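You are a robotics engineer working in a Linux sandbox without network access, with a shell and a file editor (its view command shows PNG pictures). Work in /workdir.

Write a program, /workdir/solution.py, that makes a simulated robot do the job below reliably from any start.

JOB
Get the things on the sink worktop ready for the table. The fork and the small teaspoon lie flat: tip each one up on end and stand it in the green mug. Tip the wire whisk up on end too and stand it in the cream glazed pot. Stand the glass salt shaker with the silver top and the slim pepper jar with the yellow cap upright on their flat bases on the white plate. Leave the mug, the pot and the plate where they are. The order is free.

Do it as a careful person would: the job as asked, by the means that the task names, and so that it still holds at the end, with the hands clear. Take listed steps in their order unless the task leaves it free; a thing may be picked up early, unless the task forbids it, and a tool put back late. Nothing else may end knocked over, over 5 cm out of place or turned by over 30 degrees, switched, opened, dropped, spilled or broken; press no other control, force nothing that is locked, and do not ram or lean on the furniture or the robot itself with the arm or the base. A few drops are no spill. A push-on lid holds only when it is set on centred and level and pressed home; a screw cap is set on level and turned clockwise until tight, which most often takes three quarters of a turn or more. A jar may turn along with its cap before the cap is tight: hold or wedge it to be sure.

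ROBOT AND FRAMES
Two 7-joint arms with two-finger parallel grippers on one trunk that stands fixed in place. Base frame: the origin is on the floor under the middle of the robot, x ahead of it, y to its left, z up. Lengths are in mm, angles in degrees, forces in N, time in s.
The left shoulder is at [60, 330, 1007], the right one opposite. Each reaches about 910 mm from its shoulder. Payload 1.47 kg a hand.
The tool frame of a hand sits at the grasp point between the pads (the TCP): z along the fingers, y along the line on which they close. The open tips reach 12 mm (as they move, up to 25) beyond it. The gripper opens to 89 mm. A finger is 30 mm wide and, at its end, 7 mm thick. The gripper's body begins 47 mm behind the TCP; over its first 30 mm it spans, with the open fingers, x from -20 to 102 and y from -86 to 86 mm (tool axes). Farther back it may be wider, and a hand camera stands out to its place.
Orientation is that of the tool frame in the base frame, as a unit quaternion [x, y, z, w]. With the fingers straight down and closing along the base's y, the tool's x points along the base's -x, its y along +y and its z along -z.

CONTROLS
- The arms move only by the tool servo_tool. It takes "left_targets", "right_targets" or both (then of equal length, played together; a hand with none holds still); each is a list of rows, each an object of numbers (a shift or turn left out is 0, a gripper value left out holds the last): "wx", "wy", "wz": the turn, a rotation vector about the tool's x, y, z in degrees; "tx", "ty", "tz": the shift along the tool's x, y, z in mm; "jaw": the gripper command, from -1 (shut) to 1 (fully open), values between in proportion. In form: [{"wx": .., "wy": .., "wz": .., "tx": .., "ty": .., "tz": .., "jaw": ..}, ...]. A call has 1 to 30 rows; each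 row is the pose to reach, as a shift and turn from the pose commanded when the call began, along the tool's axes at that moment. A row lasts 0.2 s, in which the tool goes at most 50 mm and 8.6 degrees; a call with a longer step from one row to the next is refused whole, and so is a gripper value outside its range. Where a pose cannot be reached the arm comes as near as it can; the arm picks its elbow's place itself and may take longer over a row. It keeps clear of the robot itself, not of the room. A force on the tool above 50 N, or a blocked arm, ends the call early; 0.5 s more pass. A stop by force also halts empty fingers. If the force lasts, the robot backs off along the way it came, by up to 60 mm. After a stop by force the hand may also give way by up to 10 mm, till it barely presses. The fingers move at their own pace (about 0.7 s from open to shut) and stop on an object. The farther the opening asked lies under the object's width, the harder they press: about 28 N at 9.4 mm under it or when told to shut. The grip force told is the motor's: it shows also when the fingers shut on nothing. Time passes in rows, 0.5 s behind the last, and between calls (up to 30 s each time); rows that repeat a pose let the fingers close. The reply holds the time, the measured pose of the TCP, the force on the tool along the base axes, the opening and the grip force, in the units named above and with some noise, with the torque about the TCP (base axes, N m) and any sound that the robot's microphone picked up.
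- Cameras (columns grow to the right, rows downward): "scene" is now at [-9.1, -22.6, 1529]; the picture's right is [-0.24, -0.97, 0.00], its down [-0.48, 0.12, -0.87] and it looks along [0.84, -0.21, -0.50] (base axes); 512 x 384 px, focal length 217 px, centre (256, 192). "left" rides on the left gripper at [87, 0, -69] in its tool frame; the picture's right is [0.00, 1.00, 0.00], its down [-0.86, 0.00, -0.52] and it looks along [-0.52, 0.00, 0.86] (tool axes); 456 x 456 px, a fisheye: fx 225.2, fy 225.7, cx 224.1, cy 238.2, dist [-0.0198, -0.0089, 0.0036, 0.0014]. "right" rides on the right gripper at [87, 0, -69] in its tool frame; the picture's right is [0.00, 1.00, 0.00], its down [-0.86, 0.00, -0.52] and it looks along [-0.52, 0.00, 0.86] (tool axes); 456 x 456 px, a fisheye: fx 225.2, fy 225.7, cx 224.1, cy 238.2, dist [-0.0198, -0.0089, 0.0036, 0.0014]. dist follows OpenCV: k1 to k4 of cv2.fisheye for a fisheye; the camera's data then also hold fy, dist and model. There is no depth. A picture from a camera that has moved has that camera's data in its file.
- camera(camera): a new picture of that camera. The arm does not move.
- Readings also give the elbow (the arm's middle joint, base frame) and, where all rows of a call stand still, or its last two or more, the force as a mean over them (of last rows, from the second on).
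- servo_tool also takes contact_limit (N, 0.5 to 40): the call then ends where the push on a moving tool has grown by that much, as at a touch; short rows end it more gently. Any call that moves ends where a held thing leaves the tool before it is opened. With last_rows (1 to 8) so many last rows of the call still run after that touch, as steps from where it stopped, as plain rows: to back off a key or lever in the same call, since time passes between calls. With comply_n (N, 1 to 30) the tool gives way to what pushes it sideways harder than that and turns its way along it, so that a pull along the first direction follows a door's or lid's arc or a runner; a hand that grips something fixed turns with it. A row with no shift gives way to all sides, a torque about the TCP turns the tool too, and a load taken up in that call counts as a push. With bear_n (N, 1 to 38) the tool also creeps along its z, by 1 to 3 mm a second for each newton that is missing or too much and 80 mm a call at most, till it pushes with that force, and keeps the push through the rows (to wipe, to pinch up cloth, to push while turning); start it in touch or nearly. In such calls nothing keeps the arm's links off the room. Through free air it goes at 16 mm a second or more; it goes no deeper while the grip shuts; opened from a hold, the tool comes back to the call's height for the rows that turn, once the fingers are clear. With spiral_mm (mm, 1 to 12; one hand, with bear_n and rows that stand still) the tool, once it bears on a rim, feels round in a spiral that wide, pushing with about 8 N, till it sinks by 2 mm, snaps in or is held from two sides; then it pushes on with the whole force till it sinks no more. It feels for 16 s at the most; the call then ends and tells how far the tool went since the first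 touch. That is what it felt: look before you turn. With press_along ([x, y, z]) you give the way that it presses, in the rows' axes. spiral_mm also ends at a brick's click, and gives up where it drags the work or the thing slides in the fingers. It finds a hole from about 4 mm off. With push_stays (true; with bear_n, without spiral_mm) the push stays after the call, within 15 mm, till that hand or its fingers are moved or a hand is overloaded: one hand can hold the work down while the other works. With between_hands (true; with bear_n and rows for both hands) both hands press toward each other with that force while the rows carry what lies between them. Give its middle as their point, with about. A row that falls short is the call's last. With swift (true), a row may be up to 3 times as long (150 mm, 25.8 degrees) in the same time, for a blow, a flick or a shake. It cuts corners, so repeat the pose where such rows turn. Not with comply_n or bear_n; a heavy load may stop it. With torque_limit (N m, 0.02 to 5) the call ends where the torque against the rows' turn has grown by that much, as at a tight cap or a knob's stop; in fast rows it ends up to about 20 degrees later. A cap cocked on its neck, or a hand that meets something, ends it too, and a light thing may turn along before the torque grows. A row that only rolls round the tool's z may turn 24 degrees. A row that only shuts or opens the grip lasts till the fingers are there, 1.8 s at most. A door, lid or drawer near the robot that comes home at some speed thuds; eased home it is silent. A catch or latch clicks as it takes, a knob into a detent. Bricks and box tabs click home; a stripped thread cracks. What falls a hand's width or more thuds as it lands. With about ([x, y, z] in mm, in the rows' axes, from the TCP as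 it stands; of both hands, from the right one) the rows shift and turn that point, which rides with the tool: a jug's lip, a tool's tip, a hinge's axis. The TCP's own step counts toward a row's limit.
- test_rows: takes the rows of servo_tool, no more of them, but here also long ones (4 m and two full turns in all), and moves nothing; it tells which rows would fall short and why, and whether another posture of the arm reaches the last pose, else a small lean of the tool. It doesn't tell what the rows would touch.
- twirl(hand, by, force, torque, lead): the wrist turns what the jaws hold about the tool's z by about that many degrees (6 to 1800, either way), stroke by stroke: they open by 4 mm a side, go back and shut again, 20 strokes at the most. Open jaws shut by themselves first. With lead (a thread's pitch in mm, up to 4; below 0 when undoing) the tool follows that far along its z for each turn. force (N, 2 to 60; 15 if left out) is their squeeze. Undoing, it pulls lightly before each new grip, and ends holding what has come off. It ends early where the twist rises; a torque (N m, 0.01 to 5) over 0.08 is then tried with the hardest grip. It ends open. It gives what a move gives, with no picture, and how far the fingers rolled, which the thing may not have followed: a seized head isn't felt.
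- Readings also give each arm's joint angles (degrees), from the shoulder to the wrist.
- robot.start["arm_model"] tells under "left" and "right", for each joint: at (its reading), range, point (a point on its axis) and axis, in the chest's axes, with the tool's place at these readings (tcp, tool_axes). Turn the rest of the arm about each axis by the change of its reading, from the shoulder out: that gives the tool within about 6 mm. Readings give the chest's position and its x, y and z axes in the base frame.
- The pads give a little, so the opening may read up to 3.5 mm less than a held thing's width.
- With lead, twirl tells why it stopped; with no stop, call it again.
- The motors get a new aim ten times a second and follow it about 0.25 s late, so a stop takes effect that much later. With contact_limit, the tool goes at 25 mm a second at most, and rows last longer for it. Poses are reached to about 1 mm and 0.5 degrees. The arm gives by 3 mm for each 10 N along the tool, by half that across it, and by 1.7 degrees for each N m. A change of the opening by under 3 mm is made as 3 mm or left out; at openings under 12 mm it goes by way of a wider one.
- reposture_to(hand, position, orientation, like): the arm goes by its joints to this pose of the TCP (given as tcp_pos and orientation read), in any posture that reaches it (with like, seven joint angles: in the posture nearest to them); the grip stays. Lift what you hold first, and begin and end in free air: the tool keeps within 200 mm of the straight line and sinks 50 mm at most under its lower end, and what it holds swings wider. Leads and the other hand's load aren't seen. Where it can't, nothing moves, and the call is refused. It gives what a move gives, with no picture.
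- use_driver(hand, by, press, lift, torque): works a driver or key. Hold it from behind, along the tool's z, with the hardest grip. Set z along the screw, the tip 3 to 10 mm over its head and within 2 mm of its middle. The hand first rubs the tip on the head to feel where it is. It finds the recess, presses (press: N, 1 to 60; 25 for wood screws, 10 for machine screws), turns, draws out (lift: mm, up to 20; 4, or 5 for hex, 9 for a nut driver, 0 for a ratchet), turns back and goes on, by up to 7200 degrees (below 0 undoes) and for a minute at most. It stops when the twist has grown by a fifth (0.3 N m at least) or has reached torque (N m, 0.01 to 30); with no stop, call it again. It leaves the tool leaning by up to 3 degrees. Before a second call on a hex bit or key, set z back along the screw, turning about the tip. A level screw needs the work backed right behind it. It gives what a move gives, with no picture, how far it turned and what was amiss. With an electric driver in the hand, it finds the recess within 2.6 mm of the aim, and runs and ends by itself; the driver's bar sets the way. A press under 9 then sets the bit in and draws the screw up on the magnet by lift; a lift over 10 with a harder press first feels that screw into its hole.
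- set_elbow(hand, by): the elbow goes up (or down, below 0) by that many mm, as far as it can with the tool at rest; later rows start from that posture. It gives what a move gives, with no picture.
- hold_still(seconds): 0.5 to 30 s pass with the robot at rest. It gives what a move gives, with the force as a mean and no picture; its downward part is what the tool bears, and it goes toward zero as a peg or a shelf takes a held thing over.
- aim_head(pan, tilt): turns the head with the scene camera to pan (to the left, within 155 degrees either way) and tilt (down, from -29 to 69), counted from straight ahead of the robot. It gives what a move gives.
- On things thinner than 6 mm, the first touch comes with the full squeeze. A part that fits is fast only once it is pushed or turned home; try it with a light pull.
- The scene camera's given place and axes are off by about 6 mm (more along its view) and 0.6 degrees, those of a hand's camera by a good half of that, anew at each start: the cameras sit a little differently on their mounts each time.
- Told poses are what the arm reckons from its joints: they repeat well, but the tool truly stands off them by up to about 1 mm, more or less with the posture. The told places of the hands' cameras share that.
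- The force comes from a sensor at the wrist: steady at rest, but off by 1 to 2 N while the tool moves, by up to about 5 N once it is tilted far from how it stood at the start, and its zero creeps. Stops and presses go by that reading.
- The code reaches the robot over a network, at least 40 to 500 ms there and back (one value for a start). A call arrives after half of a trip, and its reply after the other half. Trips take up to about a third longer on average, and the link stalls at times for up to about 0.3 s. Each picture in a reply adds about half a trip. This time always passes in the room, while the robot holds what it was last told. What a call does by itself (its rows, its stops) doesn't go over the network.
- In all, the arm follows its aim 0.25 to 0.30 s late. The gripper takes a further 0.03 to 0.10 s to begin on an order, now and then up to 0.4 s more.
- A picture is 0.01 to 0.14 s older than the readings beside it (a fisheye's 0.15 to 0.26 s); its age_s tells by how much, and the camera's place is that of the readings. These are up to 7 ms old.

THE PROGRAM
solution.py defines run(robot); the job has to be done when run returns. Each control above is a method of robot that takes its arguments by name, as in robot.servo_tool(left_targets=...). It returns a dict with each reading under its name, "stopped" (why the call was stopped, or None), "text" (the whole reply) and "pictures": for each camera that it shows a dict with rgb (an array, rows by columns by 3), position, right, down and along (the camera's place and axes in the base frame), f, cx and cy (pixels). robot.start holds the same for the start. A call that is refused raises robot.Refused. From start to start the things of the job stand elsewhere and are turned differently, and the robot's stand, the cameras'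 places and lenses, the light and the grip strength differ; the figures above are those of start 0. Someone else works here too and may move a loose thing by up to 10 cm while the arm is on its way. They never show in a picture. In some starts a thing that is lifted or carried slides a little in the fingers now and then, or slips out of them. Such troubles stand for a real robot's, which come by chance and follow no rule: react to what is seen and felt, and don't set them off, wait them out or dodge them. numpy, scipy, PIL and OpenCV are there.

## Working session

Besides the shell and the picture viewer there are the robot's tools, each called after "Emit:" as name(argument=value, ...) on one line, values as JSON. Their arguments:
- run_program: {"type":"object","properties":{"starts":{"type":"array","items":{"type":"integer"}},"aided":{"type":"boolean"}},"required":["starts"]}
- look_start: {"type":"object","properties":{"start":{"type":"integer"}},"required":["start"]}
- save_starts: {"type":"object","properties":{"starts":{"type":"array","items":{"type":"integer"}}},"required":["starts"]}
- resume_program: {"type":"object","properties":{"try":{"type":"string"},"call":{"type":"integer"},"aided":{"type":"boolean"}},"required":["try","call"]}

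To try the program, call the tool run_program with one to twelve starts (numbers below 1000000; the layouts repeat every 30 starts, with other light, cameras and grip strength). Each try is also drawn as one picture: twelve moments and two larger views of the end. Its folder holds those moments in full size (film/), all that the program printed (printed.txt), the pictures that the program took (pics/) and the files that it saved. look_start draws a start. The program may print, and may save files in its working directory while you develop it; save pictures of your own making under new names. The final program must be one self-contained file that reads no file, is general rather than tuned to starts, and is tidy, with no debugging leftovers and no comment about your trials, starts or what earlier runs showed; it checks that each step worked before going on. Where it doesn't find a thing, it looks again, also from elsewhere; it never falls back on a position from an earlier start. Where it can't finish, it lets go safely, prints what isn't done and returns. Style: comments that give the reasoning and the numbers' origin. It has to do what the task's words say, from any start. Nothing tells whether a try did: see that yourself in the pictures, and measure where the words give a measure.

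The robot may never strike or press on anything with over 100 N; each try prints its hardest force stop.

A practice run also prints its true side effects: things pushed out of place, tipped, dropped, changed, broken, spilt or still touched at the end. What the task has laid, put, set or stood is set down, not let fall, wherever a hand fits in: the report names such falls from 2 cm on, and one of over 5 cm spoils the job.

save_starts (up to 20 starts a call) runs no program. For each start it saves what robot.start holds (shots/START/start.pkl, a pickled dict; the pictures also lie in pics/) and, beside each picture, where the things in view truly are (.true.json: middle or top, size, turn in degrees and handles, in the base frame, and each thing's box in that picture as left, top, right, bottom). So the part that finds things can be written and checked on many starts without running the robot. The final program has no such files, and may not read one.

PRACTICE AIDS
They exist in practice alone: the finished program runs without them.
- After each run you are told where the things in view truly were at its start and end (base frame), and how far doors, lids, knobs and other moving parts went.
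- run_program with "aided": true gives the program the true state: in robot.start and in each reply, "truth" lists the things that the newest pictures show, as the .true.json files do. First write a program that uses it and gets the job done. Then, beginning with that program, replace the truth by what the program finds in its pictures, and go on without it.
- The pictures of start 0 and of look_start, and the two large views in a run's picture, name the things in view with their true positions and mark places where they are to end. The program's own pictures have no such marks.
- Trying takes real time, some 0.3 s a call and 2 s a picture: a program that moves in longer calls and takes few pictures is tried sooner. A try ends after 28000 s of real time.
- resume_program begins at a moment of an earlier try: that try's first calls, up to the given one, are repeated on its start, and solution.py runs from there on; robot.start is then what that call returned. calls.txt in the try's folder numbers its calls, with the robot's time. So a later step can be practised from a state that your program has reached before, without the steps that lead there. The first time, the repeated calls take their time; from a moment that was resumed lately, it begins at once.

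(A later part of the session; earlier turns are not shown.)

```bash
cd /workdir; cat src/55_views.py src/60_see.py src/65_match.py src/70_find.py
```

```text
# --------------------------------------------------------------------------- choosing views

CAMERA = np.array([87.0, 0, -69])    # a hand's camera in the tool frame
SIGHT = unit([-0.3, 0, 0.95])        # the middle of that part of its picture which the gripper leaves free


def viewpoints(scene, hand, start, point, distance, slant, earlier=(), target=None):
    """(cost, posture), best first, from which a hand sees a point at about `slant` from the vertical.

    Views from the directions of the `earlier` pictures count as poor ones.
    """
    yaw, tilt, reach = grid(np.radians(np.arange(0, 360, 20)), np.radians(np.arange(-87, 55, 10)), [1.0, 1.2, 1.5])
    rot = hand_turn(yaw, tilt)
    sight = rot @ SIGHT
    eyes = point - (distance * reach)[:, None] * sight
    tools = pose(eyes - rot @ CAMERA, rot)
    cost = ((np.arccos(-sight[:, 2]) - slant) / np.radians(22)) ** 2 + 3 * (reach - 1)
    for picture in earlier:
        cost += 2.5 * np.exp(-(1 - sight @ unit(point - picture["position"])) / 0.1)
    line = point + np.linspace(0.15, 1, 10)[:, None] * (eyes - point)[:, None]
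    if len(scene.vessels) == len(VESSELS):
        cost += 0.1 * np.clip(20 - scene.room(hand, without=target or ()).clearance(line, 0.0, top=False), 0, 40)
    body = scene.body(hand, OPEN)
    live = np.flatnonzero((cost < cost.min() + 5) & (body.hand_clearance(tools) > 20))
    index, q, awkward = good_postures(body, tools[live], keep=2, step=10.0)
    cost = cost[live[index]] + awkward + 0.2 * np.linalg.norm(q - start, axis=1)
    return [(cost[k], q[k]) for k in np.argsort(cost)[:4]]




# --------------------------------------------------------------------------- pictures

SIZE = 520        # pictures are redrawn in stereographic projection, which is quick to compute and keeps angles
FOCAL = 450.0     # twice the cameras' focal length keeps their resolution
BINS = 12         # edge directions
PIXELS = np.float32(np.dstack(np.indices((SIZE, SIZE))[::-1]))
PLANE = (PIXELS - SIZE / 2) / FOCAL
RAYS = unit(np.dstack([2 * PLANE, 1 - (PLANE ** 2).sum(-1)]))


def blur(image, sigma):
    return cv2.GaussianBlur(image, (0, 0), sigma)


def gripper_mask(rays, width):
    """Which rays of a hand's camera (in the tool's axes) meet its own gripper; 4 mm allow for the mount's error."""
    balls = hand_balls(width)[len(BODY_BALLS):]
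    to = balls[:, :3] - CAMERA
    limit = np.cos(np.arcsin((balls[:, 3] + 4) / np.linalg.norm(to, axis=1)))
    return (np.float32(rays) @ np.float32(unit(to).T) > limit).any(-1) | (rays[..., 0] < -2 * rays[..., 2])


class View:
    """A picture with its camera's pose, reduced to its edges."""

    def __init__(self, picture, tool=None, width=OPEN):
        self.eye = np.array(picture["position"], float)
        self.axes = np.array([picture["right"], picture["down"], picture["along"]], float)
        angle = np.arccos(RAYS[..., 2])
        if picture.get("model") == "fisheye":
            radius = angle * np.polyval([*picture["dist"][::-1], 1], angle ** 2)
        else:
            radius = np.tan(np.minimum(angle, 1.3))
        source = unit(PLANE) * radius[..., None] * [picture["f"], picture.get("fy", picture["f"])]
        source = np.float32(source + [picture["cx"], picture["cy"]])
        self.rgb = cv2.remap(np.float32(picture["rgb"]), source, None, cv2.INTER_CUBIC, borderMode=cv2.BORDER_REPLICATE)
        # The fisheye's round field ends at about 63 degrees.
        self.free = (angle < 1.07) & (source > 0).all(-1) & (source < np.array(picture["rgb"].shape[1::-1]) - 1).all(-1)
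        if tool is not None:
            self.free &= ~gripper_mask(RAYS @ self.axes @ tool[:3, :3], width)
        self.edges = self._edges()
        self._evidence = {}

    def project(self, points):
        d = (np.float32(points) - np.float32(self.eye)) @ np.float32(self.axes.T)
        scale = FOCAL / (np.sqrt(np.einsum("...i,...i", d, d)) + d[..., 2] + 1e-3)
        return d[..., :2] * scale[..., None] + SIZE / 2

    def _edges(self):
        """The crests of the colour gradient, as a strength from 0 to 1 for each direction."""
        smooth = blur(self.rgb, 0.8)
        gx, gy = (cv2.Sobel(smooth, cv2.CV_32F, *order, scale=1 / 8) for order in ((1, 0), (0, 1)))
        a, b = blur((gx * gx - gy * gy).mean(-1), 0.7), blur((2 * gx * gy).mean(-1), 0.7)
        slope, normal = np.sqrt(np.hypot(a, b)), np.arctan2(b, a) / 2
        step = np.dstack([np.cos(normal), np.sin(normal)])
        beside = [cv2.remap(slope, PIXELS + k * step, None, cv2.INTER_LINEAR) for k in (1, -1, 3, -3)]
        # Blurred reflections in the worktop are steep too, but have no crest that stands out.
        height = (slope >= np.maximum(*beside[:2])) * np.maximum(slope - np.minimum(*beside[2:]), 0)
        grain = np.percentile(slope[self.free & (smooth.min(-1) < 250)], 25)
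        strength = self.free * height ** 4 / (height ** 4 + (2 * grain + 0.6) ** 4)
        off = normal[..., None] + np.pi / 2 - np.float32(np.arange(BINS) * np.pi / BINS)
        return np.float32(strength[..., None] * np.exp(-(np.sin(off) / 0.33) ** 2))

    def sample(self, image, points):
        """An image's values where points appear; 0 where they are out of sight."""
        column, row = np.moveaxis(np.clip(self.project(points) + 0.5, 0, SIZE - 1).astype(np.int32), -1, 0)
        return image[row, column] * self.free[row, column]

    @cached_property
    def yellow(self):
        """The fence's brown has far less green in it than the jar's cap, and the floor far more blue."""
        red, green, blue = np.moveaxis(blur(self.rgb, 1.0) + 8, -1, 0)
        return ramp((green / red - 0.68) / 0.12) * ramp(((green - blue) / green - 0.33) / 0.17)

    def evidence(self, sigma):
        """For each pixel and direction, what speaks for an outline passing there, give or take sigma pixels."""
        level = max(round(2 * np.log2(sigma)), 0)
        if level not in self._evidence:
            sigma = 2 ** (level / 2)
            near = np.minimum(blur(self.edges, sigma) * PAR['gain'] * sigma, 1)
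            # An edge counts for little where such edges are all about, and a missing one where glare hides it.
            small = cv2.resize(near, None, fx=0.25, fy=0.25, interpolation=cv2.INTER_AREA)
            clutter = cv2.resize(blur(small, PAR['blur'] + sigma), (SIZE, SIZE))
            glare = blur(np.float32(self.rgb.min(-1) > 244), 2)[..., None]
            self._evidence[level] = np.float16(near * (1 - PAR['alpha'] * clutter) - PAR['lam'] * (1 - PAR['glare'] * glare))
        return self._evidence[level]


PAR = dict(gain=3.0, blur=3, alpha=1.0, lam=0.3, glare=0.7)


# --------------------------------------------------------------------------- matching outlines

class Outline:
    """Strokes in a thing's frame along which a picture should show edges.

    For a round thing they are drawn as seen from above, and are turned about its `axis` (two points) to face the camera.
    """

    def __init__(self, strokes, axis=None):
        self.strokes, self.axis = [np.array(stroke, float) for stroke in strokes], axis
        self.middle = (np.vstack(self.strokes).min(0) + np.vstack(self.strokes).max(0)) / 2
        self.radius = np.linalg.norm(np.vstack(self.strokes) - self.middle, axis=1).max()

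    def points(self, spacing):
        """Evenly spaced points, and which of them are joined to the next."""
        points, joined = [], []
        for stroke in self.strokes:
            at = np.r_[0, np.cumsum(np.linalg.norm(np.diff(stroke, axis=0), axis=1))]
            t = np.linspace(0, at[-1], int(at[-1] / spacing + 2.5))
            points.append(np.stack([np.interp(t, at, column) for column in stroke.T], -1))
            joined.append(t < t[-1])
        return np.float32(np.vstack(points)), np.flatnonzero(np.concatenate(joined))

    def facing(self, frames, eye):
        if self.axis is None:
            return frames
        origin, along = self.axis[0], unit(self.axis[1] - self.axis[0])
        sight = apply(inverse(frames[:, :3, :3]), eye - frames[:, :3, 3]) - origin
        rot = turn(along, np.arctan2(-sight[:, 1], sight @ np.cross(along, EY)))
        return frames @ pose(origin - rot @ origin, rot)


def circle(radius, height):
    return heading(np.linspace(0, 2 * np.pi, 41)) * radius + height * EZ


def sides(item, scale=1.0, start=-np.inf, end=np.inf):
    """Both edges of a thing between two places on its length."""
    x = np.unique(np.clip(item.profile[:, 0], start, end))
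    return [item.centre_line(x) + side * scale * item.half_width(x)[:, None] * EY for side in (1, -1)]


def hoop(item, x, whole=False):
    """A ring round a round thing, or the half of it that faces the camera."""
    angle = np.linspace(0, (1 + whole) * np.pi, 21)[:, None]
    return item.centre_line(x) + item.half_width(x) * (np.cos(angle) * EY + np.sin(angle) * EZ)


def item_outline(item, *strokes):
    return Outline(strokes, item.centre_line(item.ends) if item.round else None)


OUTLINES = {
    MUG: Outline([circle(43, 80), circle(38.5, 80)]),
    POT: Outline([circle(106, 210), circle(85, 215)]),
    PLATE: Outline([circle(101, 20)]),
    SPOON: item_outline(SPOON, *sides(SPOON), [(-70, -3, 1.5), (-70, 3, 1.5)]),
    FORK: item_outline(FORK, *sides(FORK), *sides(FORK, 0.35, start=52), [(-97, -4, 3), (-97, 4, 3)]),
    WHISK: item_outline(WHISK, *sides(WHISK, start=-133), hoop(WHISK, -133), hoop(WHISK, -19)),
    SALT: item_outline(SALT, *sides(SALT), hoop(SALT, -34, whole=True), hoop(SALT, -22), hoop(SALT, 44)),
    PEPPER: item_outline(PEPPER, *sides(PEPPER), hoop(PEPPER, -52, whole=True), hoop(PEPPER, -34), hoop(PEPPER, 51)),
}


def rim_crossing(points, eye, height):
    """Where the lines of sight to points pass a height, seen from above."""
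    share = np.maximum((height - points[..., 2:]) / (eye[2] - points[..., 2:]), 0)
    return points[..., :2] + share * (np.float32(eye[:2]) - points[..., :2])


def match(view, free, outline, frames, tolerance, hidden=None):
    """For each frame, the mean log odds along the outline, and the share of the outline that is in sight."""
    points, joined = outline.points(2.5 * tolerance + 2)
    middles = carried(frames, outline.middle[None])[:, 0]
    distance = np.linalg.norm(middles - view.eye, axis=1)
    off_centre = np.linalg.norm(view.project(middles) - SIZE / 2, axis=1)
    live = np.flatnonzero(off_centre < SIZE / 2 + 0.3 * FOCAL * outline.radius / distance)
    odds, seen = np.zeros((2, len(frames)))
    if len(live) == 0:
        return odds, seen
    evidence = view.evidence(tolerance * FOCAL / 2 / np.percentile(distance[live], 30)).ravel()
    for part in np.array_split(live, len(live) * len(points) // 60000 + 1):
        world = carried(np.float32(outline.facing(frames[part], view.eye)), points)
        pixels = view.project(world)
        a, step = pixels[:, joined], pixels[:, joined + 1] - pixels[:, joined]
        column, row = np.moveaxis(np.clip(a + step / 2 + 0.5, 0, SIZE - 1).astype(np.int32), -1, 0)
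        direction = (np.arctan2(step[..., 1], step[..., 0]) * (BINS / np.pi) + (2 * BINS + 0.5)).astype(np.int32) % BINS
        length = np.sqrt(step[..., 0] ** 2 + step[..., 1] ** 2)
        index = row * SIZE + column
        weight = length * free.ravel()[index]
        if hidden is not None:
            weight *= ~hidden(world[:, joined], frames[part], view.eye)
        whole = length.sum(1)
        odds[part] = (weight * evidence[index * BINS + direction]).sum(1) / whole
        seen[part] = weight.sum(1) / whole
    return odds, seen


def climb(score, values, steps, rounds):
    """Moves each row of parameters uphill, by ever smaller steps."""
    moves = np.stack(grid(*[(0, -1, 1)] * len(steps)), -1) * steps
    for _ in range(rounds):
        trials = values[:, None] + moves
        scores = score(trials.reshape(-1, len(steps))).reshape(len(values), -1)
        values, moves = trials[np.arange(len(values)), scores.argmax(1)], moves / 1.6
    return values, scores.max(1)


def search(score, values, steps, coarse, fine):
    """The best parameters and their score, from a grid with these steps; score takes parameters and a tolerance."""
    steps = np.array(steps, float)
    values = values[np.argsort(-score(values, coarse))[:200]]
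    values, scores = climb(lambda v: score(v, (coarse + fine) / 2), values, steps / 2, 2)
    values, scores = climb(lambda v: score(v, fine), values[np.argsort(-scores)[:30]], steps / 3, 3)
    return values[np.argmax(scores)], scores.max()


# --------------------------------------------------------------------------- finding things

def find_worktop(views, near=None):
    """The worktop's frame, from its three free edges: the steel is paler than all that lies beyond them."""
    along, across = np.arange(20, 1100, 40.0), np.arange(15, DEPTH, 20.0)
    edge = np.vstack([np.c_[0 * along, along], np.c_[0 * along + DEPTH, along], np.c_[across, 0 * across]])
    inward = np.repeat([EX, -EX, EY], [len(along), len(along), len(across)], 0)
    edge = np.c_[edge, 0 * edge[:, 0]] - [DEPTH / 2, FREE_LENGTH / 2, 0]
    pale = [np.log(blur(view.rgb, 0.7).min(-1).clip(0) + 20) for view in views]

    def score(values, tolerance):
        frames, total = np.float32(lying(values[:, :2], values[:, 2])), 0
        for view, image in zip(views, pale):
            inner, outer = (view.sample(image, carried(frames, np.float32(edge + side * tolerance * inward))) for side in (1, -1))
            total = total + (np.tanh((inner - outer) / 0.4) * (inner * outer > 0)).mean(-1)
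        return total

    if near is None:    # the robot stands about square to it, with the middle of the free part in reach
        yaws = np.radians(np.add.outer([0, 90, 180, 270], [-3, 0, 3])).ravel()
        values = np.stack(grid(np.arange(450, 950, 20.0), np.arange(-450, 450, 20.0), yaws), -1)
    else:
        middle = carried(near, np.array([[DEPTH / 2, FREE_LENGTH / 2, 0]]))[0]
        values = np.array([[middle[0], middle[1], np.arctan2(near[1, 0], near[0, 0])]])
    best, quality = search(score, values, (20, 20, 0.05), 20, 7)
    return lying(best[:2], best[2]) @ pose([-DEPTH / 2, -FREE_LENGTH / 2, 0], np.eye(3)), quality / len(views)
```

```bash
cd /workdir; cat src/80_job.py; cd dev; cat eyes_truth.py truthscene.py per.py t_crop.py learn.py guard.py lib.py show.py
```

```text
# --------------------------------------------------------------------------- the job

EMPTY = 1.2     # shut jaws read 0; a teaspoon that has rolled onto its edge still reads 2 mm


class Job:
    def __init__(self, robot):
        self.rig = Rig(robot)
        self.scene = Scene(find_worktop(self.rig), self.rig.arms)
        self.busy = None      # the hand that is away from its parking place

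    # ---- moving with empty hands

    def go(self, hand, goal, width=OPEN):
        """Takes one arm to a posture, with the other one parked."""
        if self.busy not in (None, hand):
            self.park(self.busy)
        self.busy = hand
        self.move(hand, goal, width)

    def move(self, hand, goal, width):
        rig = self.rig
        if rig.width(hand) > width + 5:
            rig.jaws(hand, width)
        body = self.scene.body(hand, rig.width(hand), other=rig.joints(other_hand(hand)))
        way = find_route(body, rig.joints(hand), goal)
        if way is None:
            raise Setback(f"no clear way for the {hand} arm")
        rig.travel(hand, body, way)
        if rig.width(hand) < width - 5:
            rig.jaws(hand, width)

    def park(self, hand):
        self.move(hand, self.scene.parked[hand], OPEN)
        self.busy = None

    def withdraw(self, hand):
        """Lifts the hand straight out from among the things, as far as the arm can."""
        body = self.scene.body(hand, self.rig.width(hand))
        for rise in (HOVER, HOVER / 2, HOVER / 4):
            goal = shifted(self.rig.tool(hand), rise * EZ)
            if body.can_follow(self.rig.joints(hand), goal) is not None:
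                self.rig.line(hand, goal)
                return

    # ---- looking

    def snap(self, hand):
        self.rig.rest()      # a hand's picture is a quarter of a second old
        return self.rig.picture(hand)

    def look(self, point, distance, slant=0.0, earlier=(), target=None):
        """A picture of a point from whichever hand sees it best."""
        choices = []
        for hand in HANDS:
            found = viewpoints(self.scene, hand, self.rig.joints(hand), point, distance, slant, earlier, target)
            choices += [(cost + 0.7 * (hand != self.busy), hand, q) for cost, q in found]
        for _, hand, q in sorted(choices, key=lambda choice: choice[0])[:3]:
            try:
                self.go(hand, q)
                return self.snap(hand)
            except Setback as setback:
                print(setback)
        raise Setback("no view to be had")

    def survey(self):
        scene = self.scene
        spots = scene.spot([150, 150, 450, 450], [160, 460, 460, 160])
        pictures = [self.look(spot, 360) for spot in spots[np.argsort(-spots[:, 1].round(-2), kind="stable")]]
        for vessel in VESSELS:
            scene.vessels[vessel] = find_vessel(vessel, pictures, scene)
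        for item in ITEMS:
            scene.items[item] = find_item(item, pictures, scene)

    def locate(self, item):
        scene = self.scene
        for _ in range(2):
            point = carried(scene.items[item], item.balls[:, :3]).mean(0)
            pictures = [self.look(point, 230, np.radians(30), target=[item])]
            if not item.round:
                pictures.append(self.look(point, 230, np.radians(40), pictures, target=[item]))
            frame = find_item(item, pictures, scene)
            if frame is None:
                frame = find_item(item, [self.look(point, 420)], scene)
            if frame is None:
                raise Setback(f"the {item.name} is not to be seen")
            off = gap_between(frame, scene.items[item])[0]
            scene.items[item] = frame
            if off < 60:
                return

    # ---- taking and setting down

    def take(self, item, plan):
        """Shuts the hand on the thing; returns the tool poses that carry it to over its place."""
        rig, scene, hand, visit = self.rig, self.scene, plan.hand, plan.take
        self.go(hand, visit.q, opening_for(item))
        for width in (OPEN, 70.0):
            if width > rig.width(hand) + 5 and scene.body(hand, width).hand_clearance(visit.above) > 5:
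                rig.jaws(hand, width)
        frame = find_item(item, [self.snap(hand)], scene, near=scene.items[item])
        if frame is None:
            raise Setback(f"the {item.name} is no longer there")
        scene.items[item] = frame
        if is_upright(item, frame):
            frame = shifted(visit.frame, foot_of(item, frame) - foot_of(item, visit.frame))
        tool = frame @ plan.grip
        off, turned = gap_between(tool, visit.tool)
        if off > 20 or turned > 12 or visit.body.hand_clearance(tool, touching=True) < 1:
            raise Setback(f"the {item.name} has moved")
        q = visit.body.can_follow(rig.joints(hand), shifted(tool, HOVER * EZ), tool)
        carry = None if q is None else plan_carry(scene, item, plan.grip, frame, q, plan.put)
        if carry is None:
            raise Setback(f"the arm cannot carry the {item.name} from this posture")
        rig.jaws(hand, opening_for(item))
        rig.line(hand, shifted(tool, HOVER * EZ))
        if rig.line(hand, shifted(tool, (0 if item.round else 7) * EZ), touch=6):
            raise Setback(f"the fingers met something over the {item.name}")
        if not item.round:
            stopped = rig.line(hand, shifted(tool, -4 * EZ), step=2, touch=4)
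            print('  touch', bool(stopped), (rig.tool(hand) - tool)[:3, 3].round(1))
            rig.line(hand, shifted(rig.tool(hand), -0.7 * EZ))
        if not item.stands: spy(self, item, 'before', hand)
        rig.jaws(hand, 0)
        print('  shut', rig.width(hand), rig.now[hand + '_finger_force'], 'planned centre in tool', carried(np.linalg.inv(plan.grip), np.array([[0, 0, item.profile[:, 2].max() / (1 if item.round else 2)]])))
        if not max(EMPTY, (item.thick - 6) * item.round) < rig.width(hand) < item.thick + 5:
            rig.jaws(hand, opening_for(item))
            raise Setback(f"the fingers did not get the {item.name}")
        if item.stands: spy(self, item, 'shut', hand)
        return carry[1]

    def lost(self, item, plan):
        """Raises a Setback if the thing has left the hand, and notes where to look for it."""
        if self.rig.width(plan.hand) < EMPTY:
            frame = self.rig.tool(plan.hand) @ np.linalg.inv(plan.grip)
            xy = carried(frame, item.balls[:, :3]).mean(0)[:2]
            self.scene.items[item] = standing(item, xy) if item.stands else lying(xy, np.arctan2(frame[1, 0], frame[0, 0]))
            print('  LOST at', frame[:3, 3], 'rise', frame[2, 3] - TOP)
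            raise Setback(f"the {item.name} slipped out")

    def put(self, item, plan, way):
        rig, scene, hand, visit = self.rig, self.scene, plan.hand, plan.put
        t0 = rig.now['clock']
        stopped = rig.glide(hand, way, step=CARRY_STEP)
        print('  carried', stopped, round(rig.now['clock'] - t0, 1), 's; w', rig.width(hand), 'max rise', (way[:, 2, 3].max() - way[0, 2, 3]).round())
        if stopped:
            rig.rest()
            spy(self, item, 'stopped', hand)
            self.lost(item, plan)
            rig.glide(hand, way[np.argmin(np.linalg.norm(way[:, :3, 3] - rig.tool(hand)[:3, 3], axis=1)):], step=CARRY_STEP)
        spy(self, item, 'above', hand)
        self.lost(item, plan)
        by_touch = item.stands or plan.vessel is None
        stopped = rig.line(hand, shifted(visit.tool, 10 * by_touch * EZ), touch=4)
        if by_touch and not stopped:
            stopped = rig.line(hand, shifted(visit.tool, -10 * EZ), step=2, touch=3)
        print('  lowered', stopped, (rig.tool(hand) - visit.tool)[:3, 3].round(1), rig.force(hand))
        if stopped and not by_touch: spy(self, item, 'down', hand)
        self.lost(item, plan)
        rig.jaws(hand, release_for(item))
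        stopped = rig.line(hand, shifted(rig.tool(hand), visit.away[:3, 3] - visit.tool[:3, 3]), step=10)
        if stopped: print('  away', stopped)
        scene.items[item] = visit.frame
        if plan.vessel:
            scene.placed.add(item)

    def handle(self, item):
        scene = self.scene
        TAG[0] = 'close ' + item.name
        self.locate(item)
        TAG[0] = 'hover ' + item.name
        plan = plan_transfer(scene, item) or plan_relay(scene, item)
        if plan is None:
            raise Setback(f"no way to move the {item.name}")
        print('==', item.name, plan.hand, 'relay' if plan.vessel is None else '', 't', self.rig.now['clock'], 'at', scene.items[item][:3, 3], 'up', (plan.put.frame[:3, :3] @ item.up) * 100, 'tool z', plan.put.tool[:3, 2] * 100)
        try:
            self.put(item, plan, self.take(item, plan))
        except Setback as setback:
            self.withdraw(plan.hand)
            if 'slipped' not in str(setback) or np.linalg.norm(scene.items[item][:2, 3] - scene.vessels[item.vessel]) > item.vessel.outer + 40:
                raise
            print('  slipped near vessel')
            scene.items[item] = plan.put.frame
            scene.placed.add(item)
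        if plan.vessel:
            TAG[0] = 'check ' + item.name
            vessel = item.vessel
            pictures = []
            for _ in range(2):
                pictures.append(self.look(np.r_[scene.vessels[vessel], vessel.rim], 260, np.radians(35), pictures, target=[vessel, *scene.placed]))
            xy = find_vessel(vessel, pictures, scene)
            if xy is not None:
                scene.vessels[vessel] = xy
            if find_placed(item, pictures, scene) is None:
                scene.placed.discard(item)
                raise Setback("not placed")

    def do(self):
        for hand in HANDS[::-1]:
            self.park(hand)
        TAG[0] = 'parked'
        for c in ('left', 'right'):
            self.snap(c)
        TAG[0] = 'survey'
        self.survey()
        for _ in range(2):
            for item in ITEMS:
                for _ in range(3):
                    if item in self.scene.placed:
                        break
                    try:
                        self.handle(item)
                    except Setback as setback:
                        print('SETBACK', setback)
                        if 'no way' in str(setback) or 'not to be seen' in str(setback):
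                            break
        self.park(self.busy)
        TAG[0] = 'end'
        for c in ('left', 'right', 'scene'):
            self.snap(c)


def run(robot):
    np.set_printoptions(precision=1, suppress=True)
    Job(robot).do()
# ---- development only: the truth stands in for perception
import pickle
LOG=[]
_pic=Rig.picture
def _picture(self,camera):
    r=self.robot.camera(camera=camera); p=dict(r['pictures'][camera]); p['truth']=r.get('truth')
    p['joints']={h:self.joints(h) for h in HANDS}; p['widths']={h:self.width(h) for h in HANDS}; p['tools']={h:self.tool(h) for h in HANDS}; p['camera']=camera; p['tag']=TAG[0]; p['clock']=self.now['clock']
    LOG.append(p); return p
Rig.picture=_picture
TAG=['']
def _seen(thing,pictures):
    for p in pictures[::-1]:
        for t in p['truth']:
            if NAMES.get(t['name']) is thing: return t
def find_worktop(rig):
    T={t['name']:t for t in rig.robot.start['truth']}
    pot=T['glazed plant pot']['centre']
    if pot[1]>0:
        return true_worktop([455,-492] if pot[1]<150 else [452,-286])
    return true_worktop(None)
def find_vessel(vessel,pictures,scene,near=None):
    t=_seen(vessel,pictures); return None if t is None else true_place(t)
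def find_item(item,pictures,scene,near=None):
    t=_seen(item,pictures)
    if t is None or ((t['foot_top_z'][0]>TOP+3 or t['tilt']>30) and not item.stands) or t['foot_top_z'][0]<800: return None
    if item.stands and t['tilt']>30: print('  TOPPLED',t); return None
    return true_place(t)
def find_placed(item,pictures,scene):
    t=_seen(item,pictures); print('  placed?',t and (t['centre'],t['tilt'],t['yaw']))
    if t is None or np.linalg.norm(t['centre'][:2]-scene.vessels[item.vessel])>item.vessel.inner+15: return None
    if item.stands: return true_place(t) if t['tilt']<10 else None
    return scene.items[item] if t['tilt']>35 else None
def spy(job,item,tag,hand):
    TAG[0]=tag+' '+item.name
    t=_seen(item,[job.rig.picture(hand)])
    tool=job.rig.tool(hand)
    if t: print('  spy',tag,'centre in tool',(tool[:3,:3].T@(t['centre']-tool[:3,3])).round(1),'tilt',t['tilt'],'yaw',t['yaw'],t['foot_top_z'],'w',job.rig.width(hand),'F',job.rig.force(hand))
    TAG[0]=''
_run=run
def run(robot):
    try: _run(robot)
    finally: pickle.dump((dict(robot.start),LOG),open('log.pkl','wb'))
NAMES={'teaspoon':SPOON,'fork':FORK,'whisk':WHISK,'salt shaker':SALT,'spice jar':PEPPER,'enamel mug':MUG,'glazed plant pot':POT,'side plate':PLATE}
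CORNER={0:([455,-492],0),3:([450,-285],0),6:([458,-288],0)}
def true_place(t):
    k=NAMES[t['name']]; c=np.array(t.get('centre',t.get('top')))[:2]; a=np.radians(t['yaw'])
    if k is MUG: return c-15.5*heading(a)[:2]
    if k in VESSELS: return c
    if k.stands and t['tilt']<30: return standing(k,c,0.,t['foot_top_z'][0])
    return lying(c,a)
def true_worktop(front):
    return pose([*front,TOP],np.eye(3)) if front else pose([335,180,TOP],turn(EZ,-np.pi/2))
def true_scene(truth,front,arms):
    sc=Scene(true_worktop(front),arms)
    for t in truth:
        if t['name'] in NAMES:
            k=NAMES[t['name']]; (sc.vessels if k in VESSELS else sc.items)[k]=true_place(t)
    return sc
import lib,pickle,glob,re,time,sys
from show import sheet
exec(lib.source('79')); exec(open('/workdir/dev/truthscene.py').read())
RUNS=sorted(glob.glob('/workdir/runs/*/log.pkl'))
def log(name): return pickle.load(open([r for r in RUNS if re.search(name,r)][-1],'rb'))
def view(p):
    c=p['camera']
    return View(p) if c=='scene' else View(p,p['tools'][c],p['widths'][c])
np.set_printoptions(precision=2,suppress=True,linewidth=150)
def front(st):
    T={t['name']:t for t in st['truth']}
    pot=T['glazed plant pot']['centre']
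    return ([455,-492] if pot[1]<150 else [452,-286]) if pot[1]>0 else None
def truth_of(ps,k):
    for p in ps[::-1]:
        for t in p['truth']:
            if NAMES.get(t['name']) is k: return t
def params(k,t):
    tr=true_place(t)
    if k in VESSELS: return tr,(lambda v:lying(v,0.)),np.array([1.,1])
    if k.stands: return foot_of(k,tr)[:2],(lambda v:standing(k,v,0.,t['foot_top_z'][0])),np.array([1.,1])
    return np.r_[tr[:2,3],np.arctan2(tr[1,0],tr[0,0])],(lambda v:lying(v[:,:2],v[:,2])),np.array([1,1,.012])
def crop(v,outline,frame,size=300,mode='both',dots=True):
    pts,j=outline.points(5); uv=v.project(carried(outline.facing(frame[None],v.eye),pts))[0]
    c=(uv.min(0)+uv.max(0))/2; h=np.ptp(uv,axis=0).max()/2*1.15+8; k=size/2/h
    M=np.array([[k,0,size/2-k*c[0]],[0,k,size/2-k*c[1]]])
    a=cv2.warpAffine(np.clip(v.rgb,0,255).astype('u1'),M,(size,size),flags=cv2.INTER_CUBIC)
    b=cv2.warpAffine(np.dstack([(255-255*v.edges.max(-1)-30*~v.free).astype('u1')]*3),M,(size,size),flags=cv2.INTER_NEAREST)
    for q in (uv-c)*k+size/2:
        cv2.circle(b,tuple(q.round().astype(int).tolist()),1,(255,0,0),-1)
        if mode=='rgb': cv2.circle(a,tuple(q.round().astype(int).tolist()),1,(255,0,0),-1)
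    return [a] if mode=='rgb' else [a,b]
from per import *
K={k.name.split()[0]:k for k in ITEMS+VESSELS}
ims=[];lab=[]
for name in sys.argv[3].split(','):
  k=K[name]
  for r in RUNS:
    if not re.search(sys.argv[1],r): continue
    st,L=pickle.load(open(r,'rb'))
    for i,p in enumerate(L):
        t=truth_of([p],k)
        if t is None or not re.search(sys.argv[2].replace('X',k.name),p['tag']) or (k in ITEMS and t['tilt']>20): continue
        v=view(p); val,place,st_=params(k,t)
        best,o=climb(lambda x:match(v,v.free,OUTLINES[k],place(x),2.)[0],val[None],st_*3,4)
        seen=match(v,v.free,OUTLINES[k],place(best),2.)[1][0]
        if seen<.7: continue
        ims+=crop(v,OUTLINES[k],place(best)[0]); lab+=['%s %d d%.0f'%(r.split('start')[-1][:-8],i,np.linalg.norm(v.eye-t.get('centre',t.get('top')))),'%.2f %s'%(o[0],(best[0]-val)[:2].round())]
cols=int(sys.argv[4]) if len(sys.argv)>4 else 8
n=min(len(ims)//2,cols*cols*3//8); sel=np.linspace(0,len(ims)//2-1,n).astype(int); sel=np.c_[2*sel,2*sel+1].ravel()
sheet([ims[i] for i in sel],'/workdir/pics/a.png',cols,1920//cols,[lab[i] for i in sel])
from per import *
# heat maps of edge evidence over (radius, height): far arc, near arc, side line
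CFG={POT:(np.arange(40,120,1.),np.arange(-10,230,2.)),MUG:(np.arange(20,60,.5),np.arange(-8,112,1.)),PLATE:(np.arange(40,120,1.),np.arange(-20,40,.5)),SALT:(np.arange(4,30,.325),np.arange(-10,110,1.)),PEPPER:(np.arange(4,30,.325),np.arange(-10,110,1.))}
acc={k:np.zeros((3,2,len(z),len(r))) for k,(r,z) in CFG.items()}
for run in RUNS:
    st,L=pickle.load(open(run,'rb'))
    for p in L:
        if p['camera']=='scene' or not re.match('survey|close|check|hover',p['tag']): continue
        v=None
        for k,(r,z) in CFG.items():
            t=truth_of([p],k)
            if t is None or t['tilt']>3: continue
            c=np.array(t.get('centre',t.get('top')),float); d=np.linalg.norm(p['position']-c)
            if d>(520 if k in (POT,PLATE) else 380): continue
            v=v or view(p); near=np.minimum(blur(v.edges,1.)*3,1)
            val,place,s_=params(k,t)
            z0=t['foot_top_z'][0] if k in ITEMS else TOP
            if k is not POT:
                b,o=climb(lambda x:match(v,v.free,OUTLINES[k],place(x),2.)[0],val[None],s_*2,4); val=b[0]
            a0=np.arctan2(*(v.eye[:2]-val)[::-1]); R,Z=np.meshgrid(r,z)
            def add(ch,P,T):
                u=v.project(P); w=v.project(P+T)-u; col,row=np.moveaxis(np.clip(u+.5,0,SIZE-1).astype(int),-1,0)
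                dd=(np.arctan2(w[...,1],w[...,0])*BINS/np.pi+2*BINS+.5).astype(int)%BINS
                f=v.free[row,col]; acc[k][ch,0]+=near[row,col,dd]*f; acc[k][ch,1]+=f
            O=np.r_[val,z0]+Z[...,None]*EZ
            for ch,base in ((0,np.pi),(1,0)):
                for a in np.radians(np.arange(-75,76,15))+base+a0: add(ch,O+R[...,None]*heading(a),heading(a+np.pi/2))
            h=np.linalg.norm(v.eye[:2]-val)
            if h>r.max()*1.6:
                for sg in (1,-1):
                    a=a0+sg*np.arccos(R/h); add(2,O+R[...,None]*heading(a),EZ)
ims=[]
for k,(r,z) in CFG.items():
    row=[]
    for ch in range(3):
        m=acc[k][ch,0]/np.maximum(acc[k][ch,1],1)
        im=cv2.applyColorMap(cv2.resize((np.clip(m/.9,0,1)*255).astype('u1')[::-1],(240,480),interpolation=cv2.INTER_NEAREST),cv2.COLORMAP_JET)
        for i in range(0,len(z),10): cv2.putText(im,'%.0f'%z[i],(0,478-4*i+2),0,.35,(255,255,255))
        for i in range(10,len(r),10): cv2.putText(im,'%.0f'%r[i],(3*i-6,10),0,.35,(255,255,255))
        row.append(im)
        from scipy.ndimage import maximum_filter
        pk=np.argwhere((m==maximum_filter(m,9))&(m>.4)); print(k.name,ch,[(float(r[j].round(1)),float(z[i]),float(m[i,j].round(2))) for i,j in pk][:14])
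    ims.append(np.hstack(row))
ims.append(0*ims[0])
cv2.imwrite('/workdir/pics/a.png',np.vstack([np.hstack(ims[i:i+2]) for i in (0,2,4)]))
# ---- development only: end a run that takes too long
import signal as _signal, threading as _threading, os as _os, time as _time, sys as _sys
_guarded=run
def run(robot):
    def stop():
        print('GUARD: out of time'); _sys.stdout.flush(); _os._exit(3)
    t=_threading.Timer(1500,stop); t.daemon=True; t.start()
    try: _guarded(robot)
    finally: t.cancel()
import glob
def source(upto='99'):
    return ''.join(open(f).read() for f in sorted(glob.glob('/workdir/src/*.py')) if f.split('/')[-1][:2]<=upto)
import pickle,numpy as np,cv2,sys,re,glob
def load(run,s='*'): return pickle.load(open(glob.glob('/workdir/runs/%03d_start%s/log.pkl'%(int(run),s))[0],'rb'))
def sheet(ims,path,cols=3,size=456,labels=None):
    out=[]
    for i,im in enumerate(ims):
        im=cv2.resize(np.ascontiguousarray(im),(size,size),interpolation=cv2.INTER_CUBIC if im.shape[0]<size else cv2.INTER_AREA)
        if labels: cv2.putText(im,labels[i],(3,14),0,.45,(255,0,255),1)
        out.append(im)
    while len(out)%cols: out.append(0*out[0])
    cv2.imwrite(path,np.vstack([np.hstack(out[i:i+cols]) for i in range(0,len(out),cols)])[...,::-1])
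if __name__=='__main__':
    st,L=load(*sys.argv[1].split('_')); sel=[(i,p) for i,p in enumerate(L) if re.search(sys.argv[2],'%d %s %s'%(i,p['camera'],p['tag']))]
    sheet([p['rgb'] for i,p in sel],'/workdir/pics/a.png',int(sys.argv[3]) if len(sys.argv)>3 else 3,int(sys.argv[4]) if len(sys.argv)>4 else 456,['%d %s %s'%(i,p['camera'],p['tag']) for i,p in sel]); print(len(sel))
```

```bash
cd /workdir/dev; sed -i "s/t\['tilt'\]>3:/t.get('tilt',0)>3:/" learn.py; time python3 learn.py
```

```text
pot 0 []
pot 1 []
pot 2 []
mug 0 [(42.5, 79.0, 0.63)]
mug 1 [(43.0, 81.0, 0.53)]
mug 2 [(43.0, 80.0, 0.55)]
plate 0 [(99.0, 20.5, 0.56)]
plate 1 [(100.0, 19.0, 0.64)]
plate 2 [(100.0, 19.0, 0.69)]
salt shaker 0 []
salt shaker 1 [(15.4, 66.0, 0.42), (15.4, 76.0, 0.42)]
salt shaker 2 [(17.7, 3.0, 0.6), (18.0, 9.0, 0.6), (17.7, 16.0, 0.61), (16.0, 50.0, 0.5), (16.0, 76.0, 0.43)]
pepper jar 0 [(18.3, 103.0, 0.62)]
pepper jar 1 [(19.3, 85.0, 0.5), (18.3, 103.0, 0.53)]
pepper jar 2 [(21.2, 21.0, 0.55), (21.6, 28.0, 0.55), (21.6, 39.0, 0.52), (21.6, 44.0, 0.5), (20.9, 69.0, 0.56), (19.0, 95.0, 0.66)]
real	1m6.008s
user	1m6.988s
sys	0m1.056s
```

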